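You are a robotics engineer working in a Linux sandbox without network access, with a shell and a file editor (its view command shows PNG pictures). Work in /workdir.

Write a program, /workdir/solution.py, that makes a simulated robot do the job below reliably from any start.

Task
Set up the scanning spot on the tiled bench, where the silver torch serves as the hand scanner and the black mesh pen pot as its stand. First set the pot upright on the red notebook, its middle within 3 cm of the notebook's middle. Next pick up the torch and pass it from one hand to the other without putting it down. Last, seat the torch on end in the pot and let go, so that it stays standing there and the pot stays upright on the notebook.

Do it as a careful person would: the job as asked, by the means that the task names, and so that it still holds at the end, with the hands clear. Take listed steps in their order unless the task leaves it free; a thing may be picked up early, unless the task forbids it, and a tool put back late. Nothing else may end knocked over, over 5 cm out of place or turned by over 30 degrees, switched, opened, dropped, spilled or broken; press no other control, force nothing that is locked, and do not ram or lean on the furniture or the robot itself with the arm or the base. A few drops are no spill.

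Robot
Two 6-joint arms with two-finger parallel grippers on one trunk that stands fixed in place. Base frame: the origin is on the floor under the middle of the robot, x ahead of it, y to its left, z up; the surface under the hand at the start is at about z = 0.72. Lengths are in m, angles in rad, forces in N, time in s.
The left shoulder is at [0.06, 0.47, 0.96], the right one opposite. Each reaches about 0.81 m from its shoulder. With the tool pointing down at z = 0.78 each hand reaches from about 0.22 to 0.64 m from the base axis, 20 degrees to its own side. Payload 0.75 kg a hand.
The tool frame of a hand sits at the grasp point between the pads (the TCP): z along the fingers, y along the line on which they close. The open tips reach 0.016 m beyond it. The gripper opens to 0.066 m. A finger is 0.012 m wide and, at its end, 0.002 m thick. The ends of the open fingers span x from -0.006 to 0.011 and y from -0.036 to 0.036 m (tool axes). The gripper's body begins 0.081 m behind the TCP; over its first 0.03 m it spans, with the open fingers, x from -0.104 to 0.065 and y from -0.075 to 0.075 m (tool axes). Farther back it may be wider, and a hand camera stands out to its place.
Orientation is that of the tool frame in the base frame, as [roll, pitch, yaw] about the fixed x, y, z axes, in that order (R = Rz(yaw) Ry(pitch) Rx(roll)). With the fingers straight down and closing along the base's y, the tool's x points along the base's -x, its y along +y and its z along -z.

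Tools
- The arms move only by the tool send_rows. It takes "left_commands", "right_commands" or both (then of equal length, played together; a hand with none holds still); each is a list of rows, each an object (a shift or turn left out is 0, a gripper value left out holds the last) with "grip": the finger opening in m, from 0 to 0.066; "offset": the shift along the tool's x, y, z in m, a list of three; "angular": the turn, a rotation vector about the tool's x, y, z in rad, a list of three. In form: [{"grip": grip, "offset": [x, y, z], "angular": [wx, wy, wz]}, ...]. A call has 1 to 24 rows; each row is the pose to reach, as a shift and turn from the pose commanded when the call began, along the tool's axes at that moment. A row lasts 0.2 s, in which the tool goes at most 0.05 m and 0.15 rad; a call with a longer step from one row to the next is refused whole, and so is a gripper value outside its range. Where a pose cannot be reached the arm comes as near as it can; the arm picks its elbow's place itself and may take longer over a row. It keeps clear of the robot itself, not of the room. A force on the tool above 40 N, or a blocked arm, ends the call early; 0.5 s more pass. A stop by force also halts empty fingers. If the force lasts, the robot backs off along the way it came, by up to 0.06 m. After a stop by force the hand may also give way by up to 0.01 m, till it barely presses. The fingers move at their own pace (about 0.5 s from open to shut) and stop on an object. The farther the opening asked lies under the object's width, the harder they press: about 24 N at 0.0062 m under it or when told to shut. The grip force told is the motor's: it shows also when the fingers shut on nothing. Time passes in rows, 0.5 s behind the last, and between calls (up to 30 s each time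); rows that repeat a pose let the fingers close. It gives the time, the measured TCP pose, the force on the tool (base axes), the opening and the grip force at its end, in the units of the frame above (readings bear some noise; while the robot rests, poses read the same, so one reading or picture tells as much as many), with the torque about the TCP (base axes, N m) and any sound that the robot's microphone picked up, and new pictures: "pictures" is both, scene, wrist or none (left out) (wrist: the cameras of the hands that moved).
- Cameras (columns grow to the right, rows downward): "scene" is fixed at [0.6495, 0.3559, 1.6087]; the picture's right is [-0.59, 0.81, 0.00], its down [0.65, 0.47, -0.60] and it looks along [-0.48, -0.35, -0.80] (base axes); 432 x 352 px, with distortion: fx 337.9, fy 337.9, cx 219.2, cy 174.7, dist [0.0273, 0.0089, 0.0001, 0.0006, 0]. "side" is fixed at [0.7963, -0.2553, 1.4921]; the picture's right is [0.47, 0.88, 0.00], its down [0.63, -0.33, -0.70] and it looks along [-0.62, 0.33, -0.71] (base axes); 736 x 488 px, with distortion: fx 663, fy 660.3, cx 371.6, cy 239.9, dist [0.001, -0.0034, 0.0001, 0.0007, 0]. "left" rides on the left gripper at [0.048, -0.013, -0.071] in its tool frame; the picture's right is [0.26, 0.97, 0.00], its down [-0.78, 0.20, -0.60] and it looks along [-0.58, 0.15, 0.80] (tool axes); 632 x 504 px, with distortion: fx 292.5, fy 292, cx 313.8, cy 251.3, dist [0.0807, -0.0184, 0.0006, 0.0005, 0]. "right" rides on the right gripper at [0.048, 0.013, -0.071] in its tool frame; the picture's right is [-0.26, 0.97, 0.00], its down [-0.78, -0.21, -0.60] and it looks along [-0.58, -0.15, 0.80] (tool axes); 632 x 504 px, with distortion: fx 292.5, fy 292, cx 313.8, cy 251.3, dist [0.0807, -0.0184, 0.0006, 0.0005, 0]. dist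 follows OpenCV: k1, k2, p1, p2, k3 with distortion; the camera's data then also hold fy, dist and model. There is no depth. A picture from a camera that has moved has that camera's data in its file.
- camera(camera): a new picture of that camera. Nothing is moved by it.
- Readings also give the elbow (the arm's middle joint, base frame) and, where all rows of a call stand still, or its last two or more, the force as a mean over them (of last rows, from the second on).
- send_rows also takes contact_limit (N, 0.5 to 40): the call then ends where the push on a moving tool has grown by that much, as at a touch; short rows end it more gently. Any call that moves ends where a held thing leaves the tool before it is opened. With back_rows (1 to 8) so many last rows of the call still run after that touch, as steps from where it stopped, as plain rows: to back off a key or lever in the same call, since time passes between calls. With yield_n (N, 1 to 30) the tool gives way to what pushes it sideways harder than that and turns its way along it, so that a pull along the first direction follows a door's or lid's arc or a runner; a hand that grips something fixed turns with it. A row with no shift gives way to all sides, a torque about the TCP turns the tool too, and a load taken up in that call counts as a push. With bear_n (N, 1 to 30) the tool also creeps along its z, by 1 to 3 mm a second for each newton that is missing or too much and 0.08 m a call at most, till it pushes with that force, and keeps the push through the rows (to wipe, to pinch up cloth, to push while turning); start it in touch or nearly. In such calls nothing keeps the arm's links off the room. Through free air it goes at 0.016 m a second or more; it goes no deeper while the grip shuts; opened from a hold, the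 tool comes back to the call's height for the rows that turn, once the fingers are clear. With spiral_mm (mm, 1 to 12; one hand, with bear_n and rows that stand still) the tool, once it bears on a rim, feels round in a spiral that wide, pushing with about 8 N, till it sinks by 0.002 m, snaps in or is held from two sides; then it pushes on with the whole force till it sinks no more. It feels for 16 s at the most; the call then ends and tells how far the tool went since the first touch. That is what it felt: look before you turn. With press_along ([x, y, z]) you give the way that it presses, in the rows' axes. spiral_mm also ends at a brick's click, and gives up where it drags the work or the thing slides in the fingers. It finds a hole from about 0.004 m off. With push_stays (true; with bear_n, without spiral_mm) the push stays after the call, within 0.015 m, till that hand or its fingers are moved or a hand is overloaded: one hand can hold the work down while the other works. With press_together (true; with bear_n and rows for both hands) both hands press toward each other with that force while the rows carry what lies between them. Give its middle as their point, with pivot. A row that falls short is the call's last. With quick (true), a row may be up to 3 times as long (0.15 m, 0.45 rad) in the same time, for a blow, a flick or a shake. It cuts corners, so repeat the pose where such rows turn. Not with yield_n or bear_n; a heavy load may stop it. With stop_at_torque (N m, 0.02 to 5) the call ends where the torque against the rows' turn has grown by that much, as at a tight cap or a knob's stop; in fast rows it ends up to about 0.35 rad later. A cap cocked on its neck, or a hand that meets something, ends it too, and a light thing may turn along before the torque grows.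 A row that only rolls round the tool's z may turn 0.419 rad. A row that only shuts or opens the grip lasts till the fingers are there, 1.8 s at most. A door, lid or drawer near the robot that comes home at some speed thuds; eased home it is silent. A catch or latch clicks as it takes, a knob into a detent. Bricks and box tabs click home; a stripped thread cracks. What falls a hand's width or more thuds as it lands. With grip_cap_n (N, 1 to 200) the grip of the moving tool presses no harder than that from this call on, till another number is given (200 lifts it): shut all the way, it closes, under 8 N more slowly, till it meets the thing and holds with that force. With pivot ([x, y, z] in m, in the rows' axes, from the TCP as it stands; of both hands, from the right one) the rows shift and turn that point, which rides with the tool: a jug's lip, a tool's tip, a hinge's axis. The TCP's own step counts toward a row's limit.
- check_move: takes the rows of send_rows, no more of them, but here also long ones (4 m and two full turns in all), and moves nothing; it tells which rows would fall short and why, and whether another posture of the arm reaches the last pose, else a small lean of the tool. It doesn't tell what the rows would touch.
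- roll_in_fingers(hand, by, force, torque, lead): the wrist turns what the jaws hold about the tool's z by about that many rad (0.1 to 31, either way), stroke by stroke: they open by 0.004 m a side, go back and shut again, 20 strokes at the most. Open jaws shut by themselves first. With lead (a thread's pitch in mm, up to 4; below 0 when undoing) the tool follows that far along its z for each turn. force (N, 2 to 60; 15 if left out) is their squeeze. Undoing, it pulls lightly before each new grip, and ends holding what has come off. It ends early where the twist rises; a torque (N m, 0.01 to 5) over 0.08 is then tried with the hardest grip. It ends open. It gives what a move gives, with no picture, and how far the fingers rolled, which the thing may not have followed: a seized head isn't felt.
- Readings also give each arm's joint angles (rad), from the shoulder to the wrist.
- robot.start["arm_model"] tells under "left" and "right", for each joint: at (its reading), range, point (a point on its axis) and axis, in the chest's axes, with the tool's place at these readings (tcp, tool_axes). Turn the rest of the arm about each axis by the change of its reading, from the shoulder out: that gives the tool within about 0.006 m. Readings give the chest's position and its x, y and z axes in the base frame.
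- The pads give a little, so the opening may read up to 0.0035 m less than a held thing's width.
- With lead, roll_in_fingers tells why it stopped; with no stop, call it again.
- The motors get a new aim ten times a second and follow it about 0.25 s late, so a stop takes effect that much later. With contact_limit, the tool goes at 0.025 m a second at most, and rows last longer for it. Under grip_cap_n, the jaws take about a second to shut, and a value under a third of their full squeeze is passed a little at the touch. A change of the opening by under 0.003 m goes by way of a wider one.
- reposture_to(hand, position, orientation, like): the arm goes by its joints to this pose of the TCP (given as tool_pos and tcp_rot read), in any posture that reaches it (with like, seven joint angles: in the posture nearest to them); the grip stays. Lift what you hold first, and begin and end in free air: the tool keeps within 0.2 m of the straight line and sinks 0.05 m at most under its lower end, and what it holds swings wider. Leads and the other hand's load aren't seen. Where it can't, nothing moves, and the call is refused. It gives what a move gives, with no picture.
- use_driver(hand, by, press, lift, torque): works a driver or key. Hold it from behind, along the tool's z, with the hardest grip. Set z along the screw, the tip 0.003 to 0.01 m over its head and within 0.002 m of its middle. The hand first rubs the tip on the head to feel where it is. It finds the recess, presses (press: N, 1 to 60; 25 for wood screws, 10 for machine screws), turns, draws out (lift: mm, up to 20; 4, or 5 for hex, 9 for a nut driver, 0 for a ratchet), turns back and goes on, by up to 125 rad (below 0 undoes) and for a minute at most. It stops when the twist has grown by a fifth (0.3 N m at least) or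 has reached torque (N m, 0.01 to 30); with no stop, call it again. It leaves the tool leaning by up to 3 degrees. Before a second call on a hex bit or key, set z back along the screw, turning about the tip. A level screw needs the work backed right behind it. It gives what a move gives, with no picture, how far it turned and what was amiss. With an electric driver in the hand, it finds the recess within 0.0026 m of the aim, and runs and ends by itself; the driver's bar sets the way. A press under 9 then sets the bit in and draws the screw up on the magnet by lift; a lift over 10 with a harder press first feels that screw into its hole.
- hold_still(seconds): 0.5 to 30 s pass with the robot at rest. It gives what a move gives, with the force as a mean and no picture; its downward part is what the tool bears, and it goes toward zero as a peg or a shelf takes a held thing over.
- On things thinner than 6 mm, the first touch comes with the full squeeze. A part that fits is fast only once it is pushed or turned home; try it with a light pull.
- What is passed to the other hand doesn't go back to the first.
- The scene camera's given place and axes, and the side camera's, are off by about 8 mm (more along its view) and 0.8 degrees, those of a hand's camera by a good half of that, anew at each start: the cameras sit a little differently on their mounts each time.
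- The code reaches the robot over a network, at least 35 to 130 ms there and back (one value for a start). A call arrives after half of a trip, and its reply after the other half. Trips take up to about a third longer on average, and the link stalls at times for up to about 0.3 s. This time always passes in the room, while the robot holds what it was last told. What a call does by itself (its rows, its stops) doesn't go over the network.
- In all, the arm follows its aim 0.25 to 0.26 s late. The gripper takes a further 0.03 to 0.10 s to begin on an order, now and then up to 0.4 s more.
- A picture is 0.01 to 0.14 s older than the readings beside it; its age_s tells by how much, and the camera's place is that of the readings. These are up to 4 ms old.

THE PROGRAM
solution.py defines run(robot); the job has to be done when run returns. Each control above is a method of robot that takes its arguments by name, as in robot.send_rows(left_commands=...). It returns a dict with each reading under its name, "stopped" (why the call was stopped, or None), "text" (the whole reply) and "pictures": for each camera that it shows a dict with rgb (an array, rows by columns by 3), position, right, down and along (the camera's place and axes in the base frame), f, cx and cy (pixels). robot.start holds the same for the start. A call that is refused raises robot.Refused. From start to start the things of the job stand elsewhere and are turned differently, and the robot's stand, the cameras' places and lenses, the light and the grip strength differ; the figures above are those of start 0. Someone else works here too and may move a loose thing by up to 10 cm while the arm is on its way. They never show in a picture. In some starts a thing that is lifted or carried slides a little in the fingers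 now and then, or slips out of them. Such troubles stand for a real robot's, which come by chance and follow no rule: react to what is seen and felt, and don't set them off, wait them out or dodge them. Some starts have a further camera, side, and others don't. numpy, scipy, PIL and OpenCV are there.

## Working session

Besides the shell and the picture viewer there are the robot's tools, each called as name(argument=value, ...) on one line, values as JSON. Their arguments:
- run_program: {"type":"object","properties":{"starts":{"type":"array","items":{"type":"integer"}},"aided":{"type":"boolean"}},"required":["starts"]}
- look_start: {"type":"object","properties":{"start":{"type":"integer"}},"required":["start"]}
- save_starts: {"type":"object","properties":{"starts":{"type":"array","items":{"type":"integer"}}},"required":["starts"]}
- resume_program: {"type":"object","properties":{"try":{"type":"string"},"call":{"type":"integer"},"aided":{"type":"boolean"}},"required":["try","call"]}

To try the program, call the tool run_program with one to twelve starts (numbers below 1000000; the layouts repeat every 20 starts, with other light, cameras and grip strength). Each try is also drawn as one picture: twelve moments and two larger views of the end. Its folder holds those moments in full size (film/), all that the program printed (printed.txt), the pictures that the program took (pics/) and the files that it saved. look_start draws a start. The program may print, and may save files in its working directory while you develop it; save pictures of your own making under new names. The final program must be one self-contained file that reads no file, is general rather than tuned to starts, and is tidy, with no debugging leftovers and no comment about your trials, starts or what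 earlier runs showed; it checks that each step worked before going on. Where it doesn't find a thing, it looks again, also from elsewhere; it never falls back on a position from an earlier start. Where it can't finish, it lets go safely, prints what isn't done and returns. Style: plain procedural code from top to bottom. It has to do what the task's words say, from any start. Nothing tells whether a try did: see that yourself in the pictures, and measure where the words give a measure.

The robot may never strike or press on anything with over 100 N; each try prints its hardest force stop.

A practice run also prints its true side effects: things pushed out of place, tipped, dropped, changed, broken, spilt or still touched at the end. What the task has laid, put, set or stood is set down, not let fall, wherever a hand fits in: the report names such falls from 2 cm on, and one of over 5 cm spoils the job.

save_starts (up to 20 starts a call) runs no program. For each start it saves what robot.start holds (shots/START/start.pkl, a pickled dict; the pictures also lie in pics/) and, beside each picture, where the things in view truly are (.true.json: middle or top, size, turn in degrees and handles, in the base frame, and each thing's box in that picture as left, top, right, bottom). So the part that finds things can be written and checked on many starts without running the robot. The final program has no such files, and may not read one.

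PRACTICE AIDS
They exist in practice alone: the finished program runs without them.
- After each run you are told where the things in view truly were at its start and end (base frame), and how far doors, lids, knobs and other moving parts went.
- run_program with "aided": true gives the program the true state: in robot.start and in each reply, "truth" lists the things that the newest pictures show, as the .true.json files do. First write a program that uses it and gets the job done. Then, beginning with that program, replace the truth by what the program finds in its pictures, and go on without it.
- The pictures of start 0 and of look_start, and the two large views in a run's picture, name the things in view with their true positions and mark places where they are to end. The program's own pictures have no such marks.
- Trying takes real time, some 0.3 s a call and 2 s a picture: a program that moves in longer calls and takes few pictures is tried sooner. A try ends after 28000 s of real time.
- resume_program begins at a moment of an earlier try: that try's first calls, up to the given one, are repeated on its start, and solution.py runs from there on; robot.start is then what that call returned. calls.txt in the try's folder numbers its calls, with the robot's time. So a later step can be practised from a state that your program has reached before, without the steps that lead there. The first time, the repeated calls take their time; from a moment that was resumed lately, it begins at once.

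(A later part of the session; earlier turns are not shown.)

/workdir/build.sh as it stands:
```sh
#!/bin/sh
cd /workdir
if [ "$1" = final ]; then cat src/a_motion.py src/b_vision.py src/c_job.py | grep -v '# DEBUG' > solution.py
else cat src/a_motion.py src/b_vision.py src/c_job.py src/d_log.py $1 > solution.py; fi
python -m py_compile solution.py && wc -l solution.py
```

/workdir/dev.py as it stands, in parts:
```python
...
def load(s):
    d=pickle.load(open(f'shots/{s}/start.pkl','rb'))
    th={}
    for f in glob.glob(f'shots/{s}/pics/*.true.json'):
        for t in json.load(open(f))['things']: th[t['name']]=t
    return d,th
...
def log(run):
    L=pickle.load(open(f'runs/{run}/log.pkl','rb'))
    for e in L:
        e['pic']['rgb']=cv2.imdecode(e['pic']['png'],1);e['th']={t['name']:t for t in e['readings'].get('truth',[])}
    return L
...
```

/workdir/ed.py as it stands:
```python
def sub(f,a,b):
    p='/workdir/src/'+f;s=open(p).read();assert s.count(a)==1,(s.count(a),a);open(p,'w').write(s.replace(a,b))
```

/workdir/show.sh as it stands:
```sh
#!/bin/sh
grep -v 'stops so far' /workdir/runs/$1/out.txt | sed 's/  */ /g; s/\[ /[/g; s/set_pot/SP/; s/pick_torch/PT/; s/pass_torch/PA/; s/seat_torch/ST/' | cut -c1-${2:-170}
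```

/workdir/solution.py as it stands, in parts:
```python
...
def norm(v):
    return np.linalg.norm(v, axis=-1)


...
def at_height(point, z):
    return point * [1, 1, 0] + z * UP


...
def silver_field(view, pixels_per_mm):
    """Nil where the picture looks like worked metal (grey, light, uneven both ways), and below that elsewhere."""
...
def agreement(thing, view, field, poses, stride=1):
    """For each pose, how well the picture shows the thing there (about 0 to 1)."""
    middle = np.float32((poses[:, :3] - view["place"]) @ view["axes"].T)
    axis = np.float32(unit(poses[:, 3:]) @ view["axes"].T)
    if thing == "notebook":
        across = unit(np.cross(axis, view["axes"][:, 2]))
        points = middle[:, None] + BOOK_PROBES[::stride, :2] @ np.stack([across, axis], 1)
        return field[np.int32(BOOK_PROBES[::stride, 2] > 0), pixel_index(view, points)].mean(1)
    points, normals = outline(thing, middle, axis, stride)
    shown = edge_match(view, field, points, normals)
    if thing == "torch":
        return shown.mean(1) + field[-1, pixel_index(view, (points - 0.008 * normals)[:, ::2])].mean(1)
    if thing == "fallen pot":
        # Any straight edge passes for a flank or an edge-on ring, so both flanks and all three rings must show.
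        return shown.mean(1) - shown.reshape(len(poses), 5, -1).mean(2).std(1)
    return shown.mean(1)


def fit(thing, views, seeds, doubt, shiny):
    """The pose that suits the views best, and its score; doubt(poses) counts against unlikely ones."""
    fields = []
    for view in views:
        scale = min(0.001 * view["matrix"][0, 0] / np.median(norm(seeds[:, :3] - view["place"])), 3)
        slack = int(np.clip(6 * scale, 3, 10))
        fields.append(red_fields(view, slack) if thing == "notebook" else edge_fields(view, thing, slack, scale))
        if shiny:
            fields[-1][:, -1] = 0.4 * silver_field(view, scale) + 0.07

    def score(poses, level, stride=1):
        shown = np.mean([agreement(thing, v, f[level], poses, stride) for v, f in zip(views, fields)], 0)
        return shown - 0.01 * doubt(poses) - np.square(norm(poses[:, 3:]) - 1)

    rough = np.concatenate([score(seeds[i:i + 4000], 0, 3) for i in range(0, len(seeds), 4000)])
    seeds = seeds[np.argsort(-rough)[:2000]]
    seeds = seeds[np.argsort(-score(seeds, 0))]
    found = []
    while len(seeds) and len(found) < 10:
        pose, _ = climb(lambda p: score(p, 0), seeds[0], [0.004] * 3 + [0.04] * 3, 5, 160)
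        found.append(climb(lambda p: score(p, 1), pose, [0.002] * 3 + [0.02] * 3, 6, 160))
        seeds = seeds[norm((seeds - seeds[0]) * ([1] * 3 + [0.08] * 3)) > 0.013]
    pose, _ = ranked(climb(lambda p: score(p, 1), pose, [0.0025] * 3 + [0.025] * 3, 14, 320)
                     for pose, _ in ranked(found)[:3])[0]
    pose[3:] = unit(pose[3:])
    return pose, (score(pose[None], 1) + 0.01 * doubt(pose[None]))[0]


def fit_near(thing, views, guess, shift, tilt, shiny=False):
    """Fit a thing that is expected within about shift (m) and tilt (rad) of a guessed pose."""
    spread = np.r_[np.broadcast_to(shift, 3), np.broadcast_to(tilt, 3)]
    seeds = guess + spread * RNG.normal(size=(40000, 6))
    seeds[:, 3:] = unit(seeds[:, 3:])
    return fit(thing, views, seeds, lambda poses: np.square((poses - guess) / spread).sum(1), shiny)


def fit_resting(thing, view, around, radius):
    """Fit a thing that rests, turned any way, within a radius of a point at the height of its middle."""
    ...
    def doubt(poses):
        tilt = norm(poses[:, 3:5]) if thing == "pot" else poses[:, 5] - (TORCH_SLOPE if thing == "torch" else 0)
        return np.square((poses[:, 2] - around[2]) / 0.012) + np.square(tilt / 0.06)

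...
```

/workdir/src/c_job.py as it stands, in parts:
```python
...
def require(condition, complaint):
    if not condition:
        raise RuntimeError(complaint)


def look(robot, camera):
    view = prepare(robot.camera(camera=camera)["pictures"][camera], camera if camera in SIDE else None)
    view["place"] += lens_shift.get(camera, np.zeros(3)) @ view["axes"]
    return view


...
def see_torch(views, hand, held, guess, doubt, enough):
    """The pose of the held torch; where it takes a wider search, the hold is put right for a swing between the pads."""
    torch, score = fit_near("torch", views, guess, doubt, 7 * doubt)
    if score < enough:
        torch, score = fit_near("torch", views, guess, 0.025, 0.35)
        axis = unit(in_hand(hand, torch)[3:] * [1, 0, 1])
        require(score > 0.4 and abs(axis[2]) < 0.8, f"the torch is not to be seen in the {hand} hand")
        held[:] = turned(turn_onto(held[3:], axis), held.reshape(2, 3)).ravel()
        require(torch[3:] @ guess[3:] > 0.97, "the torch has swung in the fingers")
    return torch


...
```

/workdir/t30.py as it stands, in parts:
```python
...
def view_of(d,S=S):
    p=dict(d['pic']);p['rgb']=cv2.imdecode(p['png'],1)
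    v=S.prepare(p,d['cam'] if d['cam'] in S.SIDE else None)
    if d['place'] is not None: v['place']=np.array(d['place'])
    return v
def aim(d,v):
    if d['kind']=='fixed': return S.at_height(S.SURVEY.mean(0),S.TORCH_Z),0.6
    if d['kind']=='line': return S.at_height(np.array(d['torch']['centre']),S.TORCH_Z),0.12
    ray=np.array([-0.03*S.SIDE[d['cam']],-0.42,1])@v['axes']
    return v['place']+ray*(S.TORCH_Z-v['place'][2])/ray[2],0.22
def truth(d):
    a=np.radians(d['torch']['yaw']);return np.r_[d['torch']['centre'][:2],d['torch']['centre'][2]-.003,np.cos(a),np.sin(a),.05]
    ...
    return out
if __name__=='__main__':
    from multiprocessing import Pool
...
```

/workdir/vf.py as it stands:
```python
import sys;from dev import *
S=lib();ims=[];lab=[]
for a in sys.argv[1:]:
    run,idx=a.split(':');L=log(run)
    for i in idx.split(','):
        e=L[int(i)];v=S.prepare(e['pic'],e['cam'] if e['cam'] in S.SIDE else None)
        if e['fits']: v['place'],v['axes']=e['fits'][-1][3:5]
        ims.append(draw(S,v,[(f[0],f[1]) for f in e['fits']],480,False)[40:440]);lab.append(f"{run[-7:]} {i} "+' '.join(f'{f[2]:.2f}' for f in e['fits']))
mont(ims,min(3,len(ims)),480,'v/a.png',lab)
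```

run_program(starts=[150,152,153,157,159,140], aided=true)

```text
start 150: the program ran to its end; ended at 213 s after 128 calls; force stops 0; side effects: none; picture: runs/052_start150/film.png
truly, at the start (base frame, m): pen pot middle [0.327, -0.155, 0.769], turned -128.0 degrees; notebook middle [0.338, 0.033, 0.726], turned 107.0 degrees; torch middle [0.342, 0.35, 0.742], turned -100.0 degrees; low wooden cupboard middle [1.047, -0.862, 0.95], turned -90.0 degrees
truly, at the end (base frame, m): pen pot middle [0.336, 0.041, 0.782], turned -119.0 degrees; notebook middle [0.338, 0.033, 0.726], turned 107.0 degrees; torch middle [0.341, 0.043, 0.819], turned -110.0 degrees; low wooden cupboard middle [1.047, -0.862, 0.95], turned -90.0 degrees; marker pen middle [0.327, 0.462, 0.729], turned 2.0 degrees; first lid wing of the open box middle [0.373, 0.643, 0.819], turned to 6.0 degrees (shut 90.0, open 0.0); tuck flap of the open box middle [0.383, 0.73, 0.884], turned to 4.0 degrees (shut 90.0, open 0.0)
truly, parts that move: first lid wing of the open box turns from 90 (shut) to 0 (open) degrees: 6 at the start, 6 to 6 on the way, 6 at the end; tuck flap of the open box turns from 90 (shut) to 0 (open) degrees: 4 at the start, 4 to 4 on the way, 4 at the end; first side wall of the open box turns from 90 (shut) to 0 (open) degrees: 90 at the start, 90 to 90 on the way, 90 at the end; lid of the open box turns from 90 (shut) to -10 (open) degrees: -8 at the start, -8 to -8 on the way, -8 at the end; rim fold of the open box turns from 90 (shut) to 0 (open) degrees: 90 at the start, 90 to 90 on the way, 90 at the end; locking flap of the open box turns from 90 (shut) to 0 (open) degrees: 90 at the start, 90 to 90 on the way, 90 at the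 end; front wall of the open box turns from 90 (shut) to 0 (open) degrees: 90 at the start, 90 to 90 on the way, 90 at the end; back wall of the open box turns from 90 (shut) to 0 (open) degrees: 90 at the start, 90 to 90 on the way, 90 at the end
  87.1 STOP stopped in row 11 (left hand): the held thing left the tool; the commanded pose is now the measured one
Trying again: the torch has slipped from the fingers.
SWING 0.5 [ 0.84  0.   -0.55] [ 1.    0.   -0.08]
HELD [ 1.    0.   -0.08]
Done.

start 152: the program ran to its end; ended at 185 s after 114 calls; force stops 0; side effects: none; picture: runs/052_start152/film.png
truly, at the start (base frame, m): pen pot middle [0.316, -0.152, 0.769], turned 89.0 degrees; notebook middle [0.415, 0.11, 0.726], turned 83.0 degrees; torch middle [0.434, 0.291, 0.742], turned 17.0 degrees; low wooden cupboard middle [1.097, -0.912, 0.95], turned -90.0 degrees
truly, at the end (base frame, m): pen pot middle [0.419, 0.108, 0.782], turned 116.0 degrees; notebook middle [0.415, 0.11, 0.726], turned 83.0 degrees; torch middle [0.417, 0.112, 0.819], turned -86.0 degrees; low wooden cupboard middle [1.097, -0.912, 0.95], turned -90.0 degrees; marker pen middle [0.38, 0.379, 0.729], turned 0.0 degrees; first lid wing of the open box middle [0.423, 0.593, 0.819], turned to 6.0 degrees (shut 90.0, open 0.0); lid of the open box middle [0.425, 0.68, 0.823], turned to -8.0 degrees (shut 90.0, open -10.0); first side wall of the open box middle [0.365, 0.608, 0.748], turned to 90.0 degrees (shut 90.0, open 0.0)
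truly, parts that move: first lid wing of the open box turns from 90 (shut) to 0 (open) degrees: 6 at the start, 6 to 6 on the way, 6 at the end; lid of the open box turns from 90 (shut) to -10 (open) degrees: -8 at the start, -8 to -8 on the way, -8 at the end; first side wall of the open box turns from 90 (shut) to 0 (open) degrees: 90 at the start, 90 to 90 on the way, 90 at the end; tuck flap of the open box turns from 90 (shut) to 0 (open) degrees: 4 at the start, 4 to 4 on the way, 4 at the end; rim fold of the open box turns from 90 (shut) to 0 (open) degrees: 90 at the start, 90 to 90 on the way, 90 at the end; locking flap of the open box turns from 90 (shut) to 0 (open) degrees: 90 at the start, 90 to 90 on the way, 90 at the end; back wall of the open box turns from 90 (shut) to 0 (open) degrees: 90 at the start, 90 to 90 on the way, 90 at the end; front wall of the open box turns from 90 (shut) to 0 (open) degrees: 90 at the start, 90 to 90 on the way, 90 at the end
SWING 0.5 [ 0.82 -0.   -0.57] [ 0.99  0.   -0.11]
HELD [ 0.99  0.   -0.11]
Done.

start 153: the program ran to its end; ended at 158 s after 97 calls; force stops 0; side effects: none; picture: runs/052_start153/film.png
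truly, at the start (base frame, m): pen pot middle [0.351, -0.161, 0.769], turned -127.0 degrees; notebook middle [0.467, -0.035, 0.726], turned 42.0 degrees; torch middle [0.583, 0.065, 0.742], turned 147.0 degrees; low wooden cupboard middle [0.237, -1.244, 0.95], turned -135.0 degrees
truly, at the end (base frame, m): pen pot middle [0.48, -0.024, 0.782], turned -122.0 degrees; notebook middle [0.467, -0.035, 0.726], turned 42.0 degrees; torch middle [0.479, -0.022, 0.819], turned -81.0 degrees; low wooden cupboard middle [0.237, -1.244, 0.95], turned -135.0 degrees; striped cushion middle [0.582, -0.38, 0.75]
truly, parts that move: first lid wing of the open box turns from 90 (shut) to 0 (open) degrees: 6 at the start, 6 to 6 on the way, 6 at the end; first side wall of the open box turns from 90 (shut) to 0 (open) degrees: 90 at the start, 90 to 90 on the way, 90 at the end; first front ear of the open box turns from 90 (shut) to 0 (open) degrees: 90 at the start, 90 to 90 on the way, 90 at the end; first back ear of the open box turns from 90 (shut) to 0 (open) degrees: 90 at the start, 90 to 90 on the way, 90 at the end; lid of the open box turns from 90 (shut) to -10 (open) degrees: -8 at the start, -8 to -8 on the way, -8 at the end; rim fold of the open box turns from 90 (shut) to 0 (open) degrees: 90 at the start, 90 to 90 on the way, 90 at the end; locking flap of the open box turns from 90 (shut) to 0 (open) degrees: 90 at the start, 90 to 90 on the way, 90 at the end; front wall of the open box turns from 90 (shut) to 0 (open) degrees: 90 at the start, 90 to 90 on the way, 90 at the end
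SWING 0.0 [ 0.83 -0.   -0.56] [ 0.83  0.   -0.56]
HELD [ 0.83  0.   -0.56]
Done.

start 157: the program ran to its end; ended at 242 s after 137 calls; force stops 0; side effects: none; picture: runs/052_start157/film.png
truly, at the start (base frame, m): pen pot middle [0.326, -0.168, 0.769], turned -113.0 degrees; notebook middle [0.349, 0.132, 0.726], turned -82.0 degrees; torch middle [0.299, 0.383, 0.742], turned -110.0 degrees; low wooden cupboard middle [1.047, -0.712, 0.95], turned -90.0 degrees; marker pen middle [0.33, 0.493, 0.729], turned 0.0 degrees
truly, at the end (base frame, m): pen pot middle [0.348, 0.132, 0.782], turned -118.0 degrees; notebook middle [0.349, 0.132, 0.726], turned -82.0 degrees; torch middle [0.346, 0.136, 0.819], turned -102.0 degrees; low wooden cupboard middle [1.047, -0.712, 0.95], turned -90.0 degrees; marker pen middle [0.33, 0.493, 0.729], turned 0.0 degrees
SWING -0.5 [0.84 0.   0.55] [1.   0.   0.08]
HELD [1.   0.   0.08]
Trying again: the torch is not to be seen in the left hand.
HELD [1.   0.   0.08]
Trying again: the torch has swung in the fingers.
HELD [0.8 0.  0.6]
Done.

start 159: the program ran to its end; ended at 155 s after 97 calls; force stops 0; side effects: none; picture: runs/052_start159/film.png
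truly, at the start (base frame, m): pen pot middle [0.322, -0.168, 0.769], turned 48.0 degrees; notebook middle [0.4, -0.031, 0.726], turned 56.0 degrees; torch middle [0.523, 0.136, 0.742], turned -44.0 degrees; low wooden cupboard middle [0.202, -1.208, 0.95], turned -135.0 degrees; marker pen middle [0.598, 0.202, 0.729], turned -45.0 degrees
truly, at the end (base frame, m): pen pot middle [0.394, -0.026, 0.782], turned 56.0 degrees; notebook middle [0.4, -0.031, 0.726], turned 55.0 degrees; torch middle [0.391, -0.021, 0.819], turned -142.0 degrees; low wooden cupboard middle [0.202, -1.208, 0.95], turned -135.0 degrees; striped cushion middle [0.547, -0.344, 0.75]; marker pen middle [0.598, 0.202, 0.729], turned -45.0 degrees
truly, parts that move: first lid wing of the open box turns from 90 (shut) to 0 (open) degrees: 6 at the start, 6 to 6 on the way, 6 at the end; first side wall of the open box turns from 90 (shut) to 0 (open) degrees: 90 at the start, 90 to 90 on the way, 90 at the end; first front ear of the open box turns from 90 (shut) to 0 (open) degrees: 90 at the start, 90 to 90 on the way, 90 at the end; first back ear of the open box turns from 90 (shut) to 0 (open) degrees: 90 at the start, 90 to 90 on the way, 90 at the end; lid of the open box turns from 90 (shut) to -10 (open) degrees: -8 at the start, -8 to -8 on the way, -8 at the end; rim fold of the open box turns from 90 (shut) to 0 (open) degrees: 90 at the start, 90 to 90 on the way, 90 at the end; locking flap of the open box turns from 90 (shut) to 0 (open) degrees: 90 at the start, 90 to 90 on the way, 90 at the end; front wall of the open box turns from 90 (shut) to 0 (open) degrees: 90 at the start, 90 to 90 on the way, 90 at the end
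SWING 0.0 [-0.98 -0.    0.18] [-0.98  0.    0.18]
HELD [-0.98  0.    0.18]
Done.

start 140: the program ran to its end; ended at 203 s after 115 calls; force stops 0; side effects: none; picture: runs/052_start140/film.png
truly, at the start (base frame, m): pen pot middle [0.287, -0.212, 0.769], turned -15.0 degrees; notebook middle [0.362, 0.087, 0.726], turned 0.0 degrees; torch middle [0.405, 0.297, 0.742], turned 45.0 degrees; low wooden cupboard middle [1.047, -0.862, 0.95], turned -90.0 degrees; marker pen middle [0.33, 0.429, 0.729], turned 0.0 degrees
truly, at the end (base frame, m): pen pot middle [0.368, 0.099, 0.782], turned -12.0 degrees; notebook middle [0.362, 0.087, 0.726], turned 0.0 degrees; torch middle [0.368, 0.108, 0.819], turned -101.0 degrees; low wooden cupboard middle [1.047, -0.862, 0.95], turned -90.0 degrees; marker pen middle [0.33, 0.429, 0.729], turned 0.0 degrees; first lid wing of the open box middle [0.373, 0.643, 0.819], turned to 6.0 degrees (shut 90.0, open 0.0); tuck flap of the open box middle [0.383, 0.73, 0.884], turned to 4.0 degrees (shut 90.0, open 0.0)
truly, parts that move: first lid wing of the open box turns from 90 (shut) to 0 (open) degrees: 6 at the start, 6 to 6 on the way, 6 at the end; tuck flap of the open box turns from 90 (shut) to 0 (open) degrees: 4 at the start, 4 to 4 on the way, 4 at the end; first side wall of the open box turns from 90 (shut) to 0 (open) degrees: 90 at the start, 90 to 90 on the way, 90 at the end; first back ear of the open box turns from 90 (shut) to 0 (open) degrees: 90 at the start, 90 to 90 on the way, 90 at the end; lid of the open box turns from 90 (shut) to -10 (open) degrees: -8 at the start, -8 to -8 on the way, -8 at the end; rim fold of the open box turns from 90 (shut) to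 0 (open) degrees: 90 at the start, 90 to 90 on the way, 90 at the end; back wall of the open box turns from 90 (shut) to 0 (open) degrees: 90 at the start, 90 to 90 on the way, 90 at the end; front wall of the open box turns from 90 (shut) to 0 (open) degrees: 90 at the start, 90 to 90 on the way, 90 at the end
SWING -0.6 [0.86 0.   0.5 ] [ 1.    0.   -0.07]
HELD [ 1.    0.   -0.07]
Trying again: the torch has swung in the fingers.
HELD [0.91 0.   0.41]
Done.
```

```bash
cd /workdir && cp solution_v4.py solution.py; for R in $(ls runs | tail -6); do echo $R; ./show.sh $R | grep "FIT.*PA\|Try\|STOP"; done
```

```text
052_start140
 FIT #16 right PA>pass_torch torch 0.27 [300 -44 946] [0.13 0.02 -0.99] err [-38 -2 -2]
 FIT #16 right PA>pass_torch torch 0.51 [336 -44 964] [0.21 -0.29 -0.93] err [-2 -2 16]
Trying again: the torch has swung in the fingers.
 FIT #17 right PA>pass_torch torch 0.52 [302 -55 935] [0.09 -0.15 -0.98] err [-3 -3 12]
 FIT #18 right PA>pass_torch torch 0.40 [298 -57 930] [0.09 -0.15 -0.99] err [-7 -5 7]
 FIT #19 right PA>pass_torch torch 0.40 [297 -56 928] [0.09 -0.13 -0.99] err [-9 -4 4]
052_start150
 87.1 PT>pick_torch rows l [333 332 919] g0.1 F[3 -2 4] p[337 41 782]t0 t[390 416 742]t36 STOP stopped in row 11 (left hand): the held thing left the tool; the commanded 
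Trying again: the torch has slipped from the fingers.
 FIT #27 right PA>pass_torch torch 0.46 [334 -124 989] [-0.23 0.3 -0.93] err [25 -2 20]
 FIT #28 right PA>pass_torch torch 0.30 [330 -126 988] [-0.22 0.33 -0.92] err [21 -4 19]
 FIT #29 right PA>pass_torch torch 0.28 [329 -123 991] [-0.26 0.33 -0.91] err [20 -1 22]
052_start152
 FIT #16 right PA>pass_torch torch 0.48 [360 -21 940] [-0.31 0.34 -0.89] err [-7 10 0]
 FIT #17 right PA>pass_torch torch 0.35 [363 -24 942] [-0.33 0.34 -0.88] err [-4 7 2]
 FIT #18 right PA>pass_torch torch 0.32 [365 -24 941] [-0.33 0.35 -0.88] err [-2 7 1]
052_start153
 FIT #15 right PA>pass_torch torch 0.51 [394 -100 1015] [-0.08 0.15 -0.99] err [-4 4 3]
 FIT #16 right PA>pass_torch torch 0.38 [395 -94 1016] [-0.07 0.17 -0.98] err [-3 10 3]
 FIT #17 right PA>pass_torch torch 0.33 [394 -96 1016] [-0.07 0.18 -0.98] err [-4 8 3]
052_start157
 FIT #17 right PA>pass_torch torch 0.35 [316 -44 941] [0.33 -0.17 -0.93] err [-7 8 8]
 FIT #17 right PA>pass_torch torch 0.40 [313 -47 947] [0.3 -0.31 -0.9 ] err [-10 5 14]
Trying again: the torch is not to be seen in the left hand.
 FIT #18 right PA>pass_torch torch 0.22 [327 -35 940] [-0.01 0.23 -0.97] err [3 15 1]
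 FIT #18 right PA>pass_torch torch 0.43 [313 -49 950] [0.29 -0.31 -0.9 ] err [-11 1 11]
Trying again: the torch has swung in the fingers.
 FIT #19 right PA>pass_torch torch 0.46 [323 -46 951] [0.11 0.12 -0.99] err [-11 -2 9]
 FIT #20 right PA>pass_torch torch 0.39 [326 -49 946] [0.12 0.13 -0.98] err [-9 -5 4]
 FIT #21 right PA>pass_torch torch 0.38 [327 -48 944] [0.11 0.15 -0.98] err [-8 -4 2]
052_start159
 FIT #15 right PA>pass_torch torch 0.53 [301 -177 960] [-0.1 -0.06 -0.99] err [13 4 12]
 FIT #16 right PA>pass_torch torch 0.41 [298 -183 957] [-0.1 -0.07 -0.99] err [10 -2 8]
 FIT #17 right PA>pass_torch torch 0.37 [296 -184 957] [-0.1 -0.08 -0.99] err [8 -3 7]
```

```bash
cd /workdir && python - <<'E'
from ed import sub
sub('c_job.py','require(score > 0.4 and abs(axis[2]) < 0.8','require(score > 0.37 and abs(axis[2]) < 0.8')
E
cat > x_fail.py <<'E'
_see=see_torch;_N={1:3,2:3}
def see_torch(views,*a):
    if _N[len(views)]>0: _N[len(views)]-=1;raise RuntimeError('staged')
    return _see(views,*a)
_lay=lay_down
def lay_down(robot,*a):
    _lay(robot,*a);look(robot,'scene');print('LAID',TR['torch']['centre'],TR['torch']['yaw'])
E
./build.sh x_fail.py
```

```text
1138 solution.py
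```

run_program(starts=[156,153,155], aided=true)

```text
start 156: the program ran to its end; ended at 584 s after 318 calls; force stops 0; side effects: none; picture: runs/053_start156/film.png
truly, at the start (base frame, m): pen pot middle [0.351, -0.195, 0.769], turned 52.0 degrees; notebook middle [0.375, 0.107, 0.726], turned 87.0 degrees; torch middle [0.488, 0.318, 0.742], turned -90.0 degrees; low wooden cupboard middle [1.097, -0.912, 0.95], turned -90.0 degrees; marker pen middle [0.38, 0.419, 0.729], turned 0.0 degrees
truly, at the end (base frame, m): pen pot middle [0.371, 0.105, 0.782], turned 94.0 degrees; notebook middle [0.375, 0.107, 0.726], turned 86.0 degrees; torch middle [0.37, 0.106, 0.819], turned -78.0 degrees; low wooden cupboard middle [1.097, -0.912, 0.95], turned -90.0 degrees; first lid wing of the open box middle [0.423, 0.594, 0.819], turned to 6.0 degrees (shut 90.0, open 0.0); marker pen middle [0.38, 0.419, 0.729], turned 0.0 degrees; tuck flap of the open box middle [0.433, 0.68, 0.884], turned to 4.0 degrees (shut 90.0, open 0.0); lid of the open box middle [0.425, 0.68, 0.823], turned to -8.0 degrees (shut 90.0, open -10.0); first side wall of the open box middle [0.365, 0.608, 0.748], turned to 90.0 degrees (shut 90.0, open 0.0)
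truly, parts that move: first lid wing of the open box turns from 90 (shut) to 0 (open) degrees: 6 at the start, 6 to 6 on the way, 6 at the end; tuck flap of the open box turns from 90 (shut) to 0 (open) degrees: 4 at the start, 4 to 4 on the way, 4 at the end; lid of the open box turns from 90 (shut) to -10 (open) degrees: -8 at the start, -8 to -8 on the way, -8 at the end; first side wall of the open box turns from 90 (shut) to 0 (open) degrees: 90 at the start, 90 to 90 on the way, 90 at the end; rim fold of the open box turns from 90 (shut) to 0 (open) degrees: 90 at the start, 90 to 90 on the way, 90 at the end; back wall of the open box turns from 90 (shut) to 0 (open) degrees: 90 at the start, 90 to 90 on the way, 90 at the end; locking flap of the open box turns from 90 (shut) to 0 (open) degrees: 90 at the start, 90 to 90 on the way, 90 at the end; front wall of the open box turns from 90 (shut) to 0 (open) degrees: 90 at the start, 90 to 90 on the way, 90 at the end
Trying again: staged.
Trying again: staged.
Trying again: staged.
LAID [0.5, 0.325, 0.742] 86.0
Trying again: the torch is not where it was.
Trying again: the torch is not where it was.
Trying again: the torch is not where it was.
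Trying again: staged.
Trying again: staged.
Trying again: staged.
LAID [0.34, -0.193, 0.736] -85.0
Done.

start 153: the program ran to its end; ended at 986 s after 550 calls; force stops 0; side effects: none; picture: runs/053_start153/film.png
truly, at the start (base frame, m): pen pot middle [0.351, -0.161, 0.769], turned -127.0 degrees; notebook middle [0.467, -0.035, 0.726], turned 42.0 degrees; torch middle [0.583, 0.065, 0.742], turned 147.0 degrees; low wooden cupboard middle [0.237, -1.244, 0.95], turned -135.0 degrees
truly, at the end (base frame, m): pen pot middle [0.48, -0.024, 0.782], turned -123.0 degrees; notebook middle [0.467, -0.035, 0.726], turned 42.0 degrees; torch middle [0.345, -0.171, 0.802], turned -56.0 degrees; low wooden cupboard middle [0.237, -1.244, 0.95], turned -135.0 degrees; striped cushion middle [0.582, -0.38, 0.75]
truly, parts that move: first lid wing of the open box turns from 90 (shut) to 0 (open) degrees: 6 at the start, 6 to 6 on the way, 6 at the end; first side wall of the open box turns from 90 (shut) to 0 (open) degrees: 90 at the start, 90 to 90 on the way, 90 at the end; first front ear of the open box turns from 90 (shut) to 0 (open) degrees: 90 at the start, 90 to 90 on the way, 90 at the end; first back ear of the open box turns from 90 (shut) to 0 (open) degrees: 90 at the start, 90 to 90 on the way, 90 at the end; lid of the open box turns from 90 (shut) to -10 (open) degrees: -8 at the start, -8 to -8 on the way, -8 at the end; rim fold of the open box turns from 90 (shut) to 0 (open) degrees: 90 at the start, 90 to 90 on the way, 90 at the end; locking flap of the open box turns from 90 (shut) to 0 (open) degrees: 90 at the start, 90 to 90 on the way, 90 at the end; front wall of the open box turns from 90 (shut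) to 0 (open) degrees: 90 at the start, 90 to 90 on the way, 90 at the end
Trying again: staged.
Trying again: staged.
Trying again: staged.
LAID [0.603, 0.084, 0.742] 154.0
 219.1 STOP stopped in row 8 (left hand): the held thing left the tool; the commanded pose is now the measured one
Trying again: the torch has slipped from the fingers.
Trying again: staged.
Trying again: staged.
Trying again: staged.
LAID [0.341, -0.16, 0.736] 154.0
Trying again: the torch has slipped from the fingers.
 438.4 STOP stopped in row 1 (right hand): the held thing left the tool; the commanded pose is now the measured one
Trying again: the torch is not where it was.
Trying again: the torch is not where it was.
Trying again: the torch is not to be seen.
Trying again: the torch is not where it was.
Trying again: the torch is not where it was.
Trying again: the torch is not to be seen.
Not done: passing the torch to the other hand; seating the torch in the pot.

start 155: the program ran to its end; ended at 464 s after 267 calls; force stops 2, the hardest at 40 N; side effects: none; picture: runs/053_start155/film.png
truly, at the start (base frame, m): pen pot middle [0.317, -0.293, 0.769], turned 21.0 degrees; notebook middle [0.489, -0.004, 0.726], turned 165.0 degrees; torch middle [0.709, 0.161, 0.742], turned 139.0 degrees; low wooden cupboard middle [0.272, -1.208, 0.95], turned -135.0 degrees; striped cushion middle [0.618, -0.344, 0.75]
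truly, at the end (base frame, m): pen pot middle [0.488, 0.002, 0.782], turned 21.0 degrees; notebook middle [0.489, -0.003, 0.726], turned 165.0 degrees; torch middle [0.485, 0.002, 0.819], turned -84.0 degrees; low wooden cupboard middle [0.272, -1.208, 0.95], turned -135.0 degrees; striped cushion middle [0.617, -0.347, 0.75]
truly, parts that move: first lid wing of the open box turns from 90 (shut) to 0 (open) degrees: 6 at the start, 6 to 6 on the way, 6 at the end; first side wall of the open box turns from 90 (shut) to 0 (open) degrees: 90 at the start, 90 to 90 on the way, 90 at the end; rim fold of the open box turns from 90 (shut) to 0 (open) degrees: 90 at the start, 90 to 90 on the way, 90 at the end; locking flap of the open box turns from 90 (shut) to 0 (open) degrees: 90 at the start, 90 to 90 on the way, 90 at the end; front wall of the open box turns from 90 (shut) to 0 (open) degrees: 90 at the start, 90 to 90 on the way, 90 at the end; back wall of the open box turns from 90 (shut) to 0 (open) degrees: 90 at the start, 90 to 90 on the way, 90 at the end; first front ear of the open box turns from 90 (shut) to 0 (open) degrees: 90 at the start, 90 to 90 on the way, 90 at the end; tuck flap of the open box turns from 90 (shut) to 0 (open) degrees: 4 at the start, 4 to 4 on the way, 4 at the end
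Trying again: staged.
Trying again: staged.
Trying again: staged.
 163.1 STOP stopped (left hand): the force on the tool passed its limit at 40 N (the readings are from after the stop
 165.7 STOP stopped (left hand): the force on the tool passed its limit at 40 N (the readings are from after the stop
LAID [0.702, 0.126, 0.742] 142.0
Trying again: staged.
Trying again: staged.
Trying again: staged.
LAID [0.31, -0.3, 0.751] 147.0
Done.
```

```bash
cd /workdir && ./build.sh final; awk 'length>120' solution.py; grep -n "DEBUG\|open(\|truth" solution.py; diff solution_v4.py solution.py | grep -c '^[<>]'
```

```text
1081 solution.py
46
```

```bash
cd /workdir && ./show.sh 053_start156 130 | grep "FIT.*PT\|Try\|LAID" | sed -n 10,52p; echo; ./show.sh 053_start153 150 | awk '/LAID \[0.341/{f=1} f' | grep -v "SP>" | sed -n 1,50p | grep -v "stands"; ./show.sh 053_start155 150 | grep -B1 STOP
```

```text
Trying again: staged.
LAID [0.5, 0.325, 0.742] 86.0
 FIT #28 side PT>find torch 0.49 [496 307 737] [0.05 1. 0.04] err [-4 -18 -5]
 FIT #28 side PT>find torch 0.51 [500 338 737] [0.05 1. 0.04] err [0 13 -5]
 FIT #29 left PT>find>look_at torch 0.62 [515 328 735] [-0. 1. 0.08] err [15 3 -7]
 FIT #30 left PT>line_up torch 0.24 [532 337 742] [-0.03 1. 0.06] err [32 12 0]
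 FIT #30 left PT>line_up torch 0.31 [534 298 737] [-0.04 1. 0.08] err [34 -27 -5]
 FIT #31 left PT>line_up torch 0.23 [536 200 728] [-0.03 -1. 0.03] err [36 -125 -14]
 FIT #31 left PT>line_up torch 0.24 [532 293 739] [-0.03 1. 0.03] err [32 -32 -3]
Trying again: the torch is not where it was.
 FIT #40 side PT>find torch 0.50 [496 295 743] [0.06 1. 0.07] err [-4 -30 1]
 FIT #40 side PT>find torch 0.55 [508 330 750] [0.03 1. 0.01] err [8 5 8]
 FIT #41 left PT>find>look_at torch 0.66 [512 327 738] [-0.05 0.98 0.17] err [12 2 -4]
 FIT #42 left PT>line_up torch 0.28 [532 324 740] [-0.04 1. 0.07] err [32 -1 -2]
 FIT #42 left PT>line_up torch 0.34 [533 304 736] [-0.03 1. 0.06] err [33 -21 -6]
 FIT #43 left PT>line_up torch 0.24 [534 221 735] [-0.05 -1. 0.07] err [34 -104 -7]
 FIT #43 left PT>line_up torch 0.23 [532 295 738] [-0.03 1. 0.04] err [32 -30 -4]
Trying again: the torch is not where it was.
 FIT #52 side PT>find torch 0.50 [496 295 742] [0.06 1. 0.08] err [-4 -30 0]
 FIT #52 side PT>find torch 0.53 [504 334 744] [0.02 1. -0. ] err [4 9 2]
 FIT #53 left PT>find>look_at torch 0.63 [513 327 737] [0. 1. 0.06] err [13 2 -5]
 FIT #54 left PT>line_up torch 0.28 [533 298 737] [-0.04 1. 0.07] err [33 -27 -5]
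 FIT #54 left PT>line_up torch 0.29 [531 319 742] [-0.04 1. 0.04] err [31 -6 0]
 FIT #55 left PT>line_up torch 0.27 [531 226 753] [-0.04 -1. 0.03] err [31 -99 11]
 FIT #55 left PT>line_up torch 0.27 [531 318 746] [-0.06 1. 0.08] err [31 -7 4]
Trying again: the torch is not where it was.
 FIT #64 side PT>find torch 0.51 [496 295 743] [0.06 1. 0.08] err [-4 -30 1]
 FIT #64 side PT>find torch 0.54 [506 332 746] [0.02 1. -0.01] err [6 7 4]
 FIT #65 left PT>find>look_at torch 0.62 [513 329 738] [-0.02 0.99 0.11] err [13 4 -4]
 FIT #66 left PT>find>look_at torch 0.63 [513 327 735] [0.01 1. 0.05] err [13 2 -7]
 FIT #67 left PT>find>look_at torch 0.65 [515 327 736] [-0.01 0.99 0.12] err [15 2 -6]
 FIT #68 left PT>find>look_at torch 0.45 [525 334 734] [-0.02 1. 0.09] err [25 9 -8]
 FIT #69 left PT>find>look_at torch 0.40 [504 323 733] [0.02 1. 0.02] err [4 -2 -9]
 FIT #70 left PT>line_up torch 0.28 [502 326 735] [-0.02 1. 0.02] err [2 1 -7]
 FIT #70 left PT>line_up torch 0.34 [504 320 737] [0. 0.99 0.12] err [4 -5 -5]
 FIT #71 left PT>line_up torch 0.31 [503 316 731] [0.01 1. 0.09] err [3 -9 -11]
 FIT #71 left PT>line_up torch 0.32 [503 319 735] [0.01 0.99 0.11] err [3 -6 -7]
Trying again: staged.
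Trying again: staged.
Trying again: staged.
LAID [0.34, -0.193, 0.736] -85.0
 FIT #93 side PT>find torch 0.34 [340 -199 738] [0.08 -0.99 0.12] err [0 -6 2]
 FIT #93 side PT>find torch 0.62 [344 -181 738] [0.1 -0.99 0.1 ] err [4 12 2]

LAID [0.341, -0.16, 0.736] 154.0
 PLAN plan_pinch [1.979, 'left', [-1.0, 0.436, -0.524]]
 PLAN plan_pinch [0.507, 'right', [1.0, 0.175, 0.698]]
 PLAN pot_offset [0.012 0.009 -0. ]
 FIT #64 side PT>find torch 0.53 [327 -154 741] [-0.88 0.47 0.07] err [-14 6 5]
 FIT #64 side PT>find torch 0.57 [340 -166 732] [-0.89 0.45 0.04] err [-1 -6 -4]
 417.1 PT>find>look_at>travel repo r [296 -233 988] g66.1 F[10 10 0] p[480 -24 782]t0 t[341 -160 736]t143 
 FIT #65 right PT>find>look_at torch 0.58 [344 -160 736] [-0.87 0.5 0.06] err [3 0 0]
 PLAN plan_clasp [0.031, 'right', [-0.045, 3.142, 0.0, 0.0]]
 420.2 PT>line_up>travel repo r [378 -186 853] g66.1 F[-12 -10 1] p[480 -24 782]t0 t[341 -160 736]t143 
 421.3 PT>line_up>settle rows r [387 -179 825] g66.1 F[1 1 6] p[480 -24 782]t0 t[341 -160 736]t143 
 422.3 PT>line_up>settle rows r [383 -183 820] g66.1 F[2 4 4] p[480 -24 782]t0 t[341 -160 736]t143 
 FIT #66 right PT>line_up torch 0.38 [344 -162 725] [-0.87 0.5 0.06] err [3 -2 -11]
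 FIT #66 right PT>line_up torch 0.38 [344 -162 727] [-0.86 0.5 0.09] err [3 -2 -9]
 425.2 PT>line_up>settle rows r [383 -184 789] g66.1 F[3 3 7] p[480 -24 782]t0 t[341 -160 736]t143 
 FIT #67 right PT>line_up torch 0.37 [345 -162 731] [-0.86 0.5 0.12] err [4 -2 -5]
 FIT #67 right PT>line_up torch 0.36 [345 -163 726] [-0.87 0.5 0.06] err [4 -3 -10]
 428.0 PT>settle rows r [382 -185 764] g66.1 F[-1 0 6] p[480 -24 782]t0 t[341 -160 736]t143 
 429.4 PT rows r [384 -186 739] g66.1 F[-4 -3 6] p[480 -24 782]t0 t[341 -160 736]t143 
 430.7 PT rows r [385 -186 738] g40.2 F[1 2 5] p[480 -24 782]t0 t[341 -160 736]t143 
 432.9 PT>touch_down rows r [386 -185 736] g39.2 F[1 2 10] p[480 -24 782]t0 t[341 -160 736]t143 
 433.8 PT rows r [383 -188 737] g40.4 F[6 5 -7] p[480 -24 782]t0 t[341 -160 736]t143 
 435.2 PT>grip rows r [382 -189 737] g26.4 F[0 0 0] p[480 -24 782]t0 t[338 -163 736]t144 
 437.7 PT rows r [382 -187 907] g0.0 F[-1 -1 -10] p[480 -24 782]t0 t[351 -174 804]t90 
Trying again: the torch has slipped from the fingers.
 438.4 withdraw rows r [382 -187 910] g0.0 F[1 1 3] p[480 -24 782]t0 t[337 -169 804]t97 STOP stopped in row 1 (right hand): the held thing left the to
 440.0 withdraw rows r [383 -186 910] g66.0 F[3 3 3] p[480 -24 782]t0 t[345 -171 802]t93 
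 PLAN plan_pinch [1.998, 'left', [1.0, 0.436, 0.524]]
 PLAN plan_pinch [0.502, 'right', [1.0, 0.175, 0.698]]
 PLAN pot_offset [0.012 0.008 -0. ]
refused 2.7749729722090497
 163.1 lay_down>lay_down>travel repo l [499 -117 1036] g27.8 F[-11 17 1] p[488 2 782]t0 t[488 -127 1034]t128 STOP stopped (left hand): the force on th
 165.7 lay_down>lay_down>travel repo l [606 -43 957] g27.8 F[-13 10 -1] p[488 2 782]t0 t[592 -62 949]t130 STOP stopped (left hand): the force on the t
```

```bash
cd /workdir && python vf.py 053_start156:29,30,31,42,70,71; ./show.sh 053_start156 130 | grep "PLAN plan_clasp.*left"
```

```text
 PLAN plan_clasp [0.077, 'left', [0.009, 3.142, 0.0, 0.0]]
 PLAN plan_clasp [0.033, 'left', [0.009, 3.142, 0.0, 0.0]]
 PLAN plan_clasp [0.03, 'left', [0.009, 3.142, 0.0, 0.0]]
 PLAN plan_clasp [0.033, 'left', [0.009, 3.142, 0.0, 0.0]]
 PLAN plan_clasp [0.033, 'left', [0.009, 3.142, 0.0, 0.0]]
```

View /workdir/v/a.png

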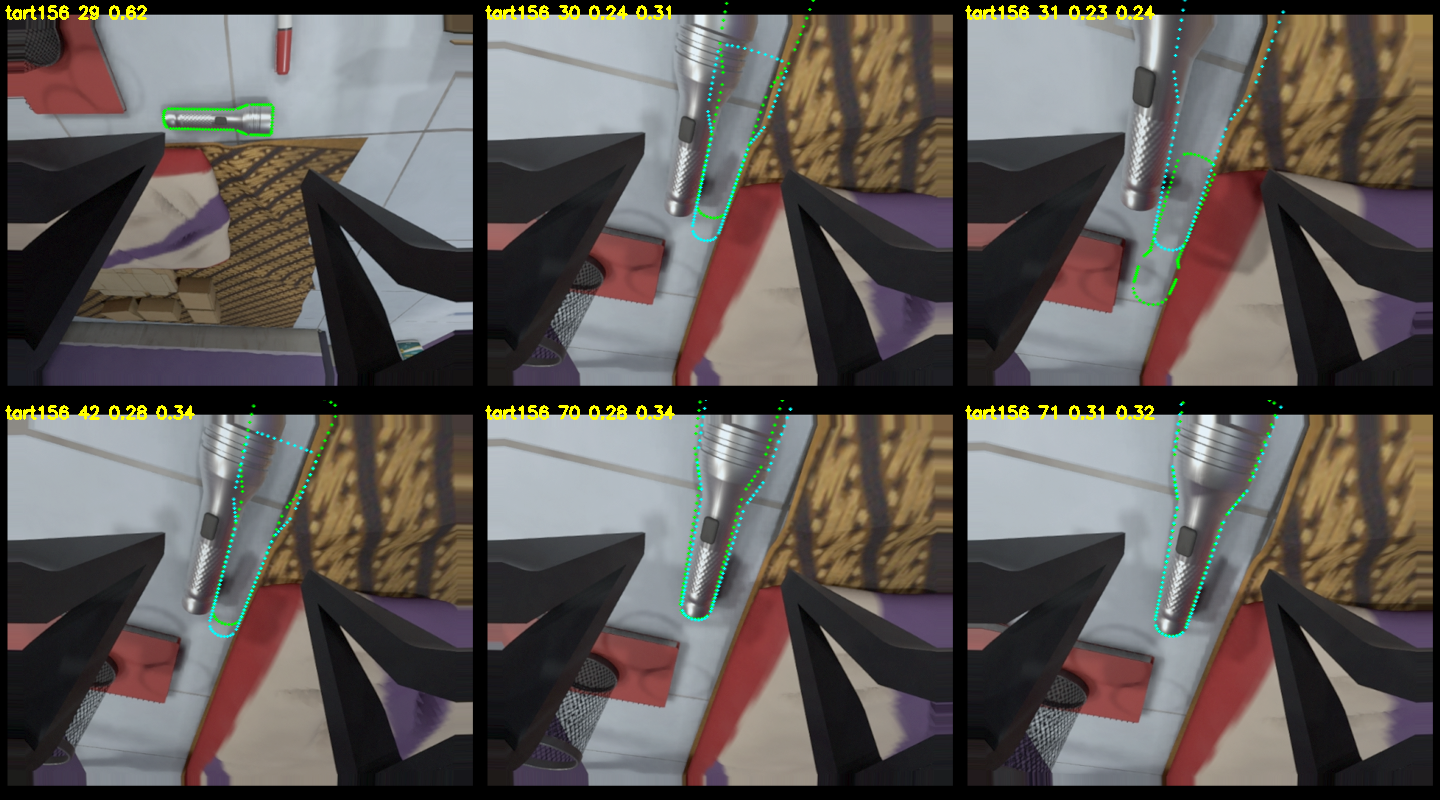

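```bash
cd /workdir && cp solution.py solution_v5.py && rm -rf src_v5 && cp -r src src_v5 && cat > t41.py <<'E'
from t30 import *
import types
from multiprocessing import Pool
src=open('solution_v5.py').read()
def mk(*subs):
    s=src
    for a,b in subs: assert a in s,a; s=s.replace(a,b)
    m=types.ModuleType('S');exec(s,m.__dict__);return m
IN=lambda d:('points - 0.008 * normals',f'points - {d} * normals')
V={'cur':mk(),'in12':mk(IN(.012)),'in145':mk(IN(.0145)),'in12w':mk(IN(.012),('0.4 * silver_field(view, scale) + 0.07','0.55 * silver_field(view, scale) + 0.1'))}
def hard():
    D=[]
    for run,ks in(('053_start156',(30,31,42,43,54,55,70,71)),('047_start156',(9,10,11,12,13,14))):
        L=pickle.load(open(f'runs/{run}/log.pkl','rb'))
        for k in ks:
            e=L[k];t={t['name']:t for t in e['readings']['truth']}['torch']
            D.append(dict(name=f'{run}#{k}',kind='line' if 'line_up' in e['tag'] else 'find',cam=e['cam'],pic=e['pic'],place=e['fits'][0][3],torch=t))
    return D
def two(d,S):
    v=view_of(d,S);t=truth(d);c,r=aim(d,v);fit=S.fit;out={}
    side=np.array([-t[4],t[3],0]);lim=.016 if d['kind']=='line' else .04
    good=lambda p:(np.abs((p-t)[:,:3]@side)<lim)&(S.norm((p-t)[:,:2])<.06)&(p[:,3:]@t[3:]>.9)
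    for key in('true','false'):
        if key=='true' and d['kind']=='other': continue
        bad=(lambda p:~good(p)) if key=='true' else good
        S.fit=lambda th,vs,seeds,doubt,shiny:fit(th,vs,seeds[~bad(seeds)],lambda p:doubt(p)+100*bad(p),shiny)
        try: out[key]=S.fit_near('torch',[v],t,[.02,.02,.008],.06,True) if d['kind']=='line' else S.fit_resting('torch',v,*((S.at_height(t[:3],S.TORCH_Z),.06) if key=='true' else (c,r)))
        except Exception as e: pass
        S.fit=fit
    return out
def g(d): return {k:two(d,S) for k,S in V.items()}
if __name__=='__main__':
    D=hard();R=Pool(2).map(g,D,1)
    for d,r in zip(D,R): print(d['name'][-6:],d['kind'],' | '.join(f"{k} {x['true'][1]:.2f}/{x['false'][1]:.2f}" for k,x in r.items()))
E
time python t41.py
```

```text
156#30 line cur 0.25/0.29 | in12 0.35/0.28 | in145 0.36/0.27 | in12w 0.36/0.27
156#31 line cur 0.27/0.27 | in12 0.35/0.28 | in145 0.35/0.29 | in12w 0.34/0.26
156#42 line cur 0.27/0.34 | in12 0.38/0.32 | in145 0.39/0.28 | in12w 0.39/0.31
156#43 line cur 0.27/0.26 | in12 0.33/0.29 | in145 0.35/0.28 | in12w 0.32/0.29
156#54 line cur 0.25/0.31 | in12 0.33/0.25 | in145 0.35/0.25 | in12w 0.34/0.24
156#55 line cur 0.23/0.24 | in12 0.32/0.26 | in145 0.33/0.25 | in12w 0.32/0.25
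156#70 line cur 0.32/0.31 | in12 0.40/0.30 | in145 0.43/0.26 | in12w 0.40/0.30
156#71 line cur 0.32/0.30 | in12 0.40/0.28 | in145 0.42/0.26 | in12w 0.41/0.25
t156#9 find cur 0.29/0.22 | in12 0.30/0.19 | in145 0.31/0.20 | in12w 0.31/0.19
156#10 find cur 0.29/0.21 | in12 0.33/0.18 | in145 0.31/0.19 | in12w 0.34/0.18
156#11 find cur 0.27/0.16 | in12 0.29/0.20 | in145 0.31/0.21 | in12w 0.32/0.19
156#12 find cur 0.24/0.23 | in12 0.24/0.22 | in145 0.25/0.25 | in12w 0.20/0.21
156#13 line cur 0.37/0.11 | in12 0.40/0.38 | in145 0.39/0.16 | in12w 0.39/0.28
156#14 line cur 0.36/0.13 | in12 0.38/0.36 | in145 0.38/0.17 | in12w 0.37/0.15
real	0m48.094s
user	1m25.754s
sys	0m2.967s
```

```bash
cd /workdir && cat > t42.py <<'E'
from t41 import *
V={k:V[k] for k in('cur','in145')}
def g(d): return {k:two(d,S) for k,S in V.items()}
def st(d):
    out={}
    for k,S in V.items():
        v=view_of(d,S);pot=d['pot'];s=np.r_[pot[:3]+(S.SEATED-S.POT_HEIGHT/2)*pot[3:],-pot[3:]]
        t,sc=S.fit_near('torch',[v],s,.008,.12,shiny=True);out[k]=sc if S.norm(t[:3]-s[:3])<.025 else sc-.5
    return out
if __name__=='__main__':
    E=[]
    for f in sorted(glob.glob('runs/0*_start*/log.pkl')):
        if int(f[5:8])<20: continue
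        for k,e in enumerate(pickle.load(open(f,'rb'))):
            T={t['name']:t for t in e['readings'].get('truth') or []}
            if e['tag'].startswith('torch_stands') and e['fits'] and e['fits'][0][2]>.29 and 'torch' in T and 'pen pot' in T:
                c=np.array(T['torch']['centre']);ins=abs(c[2]-.819)<.006 and np.hypot(*(c-T['pen pot']['centre'])[:2])<.03
                E.append(dict(name=f'{f[5:-8]}#{k}',cam=e['cam'],pic=e['pic'],place=e['fits'][0][3],pot=e['fits'][0][1],ins=ins))
    R=Pool(2).map(st,E,1)
    for ins in(True,False):
        for k in V: s=[r[k] for d,r in zip(E,R) if d['ins']==ins];print('stands',ins,k,len(s),np.percentile(s,[0,5,50,90,95,100]).round(2),flush=True)
    del E
    D=pickle.load(open('/tmp/ds.pkl','rb'));R=Pool(2).map(g,D,1)
    for kind in('find','other','line','fixed'):
        for k in V:
            X=[r[k] for d,r in zip(D,R) if d['kind']==kind]
            print(kind,k,len(X),'true',np.percentile([x['true'][1] for x in X if 'true' in x] or [0],[0,5,50]).round(2),'false',np.percentile([x['false'][1] for x in X if 'false' in x],[50,95,100]).round(2),'false wins',sum(x['false'][1]>x['true'][1] for x in X if len(x)==2))
E
timeout 3000 python t42.py > t42.out 2>&1; cat t42.out
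```

```text
Still running in the background as job /tmp/bash_jobs.1000/f982d80c1841 (pid 10460).
```

```bash
cd /workdir && cat t42.out
```

```text
stands True cur 23 [0.34 0.38 0.49 0.63 0.64 0.64]
stands True in145 23 [0.31 0.32 0.42 0.5  0.51 0.56]
stands False cur 36 [-0.51 -0.5  -0.07  0.09  0.1   0.12]
stands False in145 36 [-0.5  -0.48 -0.06  0.1   0.14  0.18]
find cur 75 true [0.13 0.32 0.52] false [0.3  0.39 0.42] false wins 2
find in145 75 true [0.13 0.31 0.53] false [0.34 0.4  0.42] false wins 2
other cur 128 true [0. 0. 0.] false [0.28 0.41 0.48] false wins 0
other in145 128 true [0. 0. 0.] false [0.29 0.44 0.48] false wins 0
line cur 60 true [0.13 0.25 0.47] false [0.25 0.42 0.46] false wins 0
line in145 60 true [0.13 0.32 0.47] false [0.23 0.45 0.52] false wins 1
fixed cur 54 true [0.01 0.31 0.51] false [0.35 0.46 0.54] false wins 6
fixed in145 54 true [0.08 0.35 0.55] false [0.34 0.49 0.58] false wins 2
```

```bash
cd /workdir && python - <<'E'
from ed import sub
sub('b_vision.py','points - 0.008 * normals','points - 0.012 * normals')
E
./build.sh final; awk 'length>120' solution.py; grep -n "DEBUG\|open(\|truth" solution.py; cp solution.py solution_v5.py; rm -rf src_v5; cp -r src src_v5
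```

```text
1081 solution.py
```

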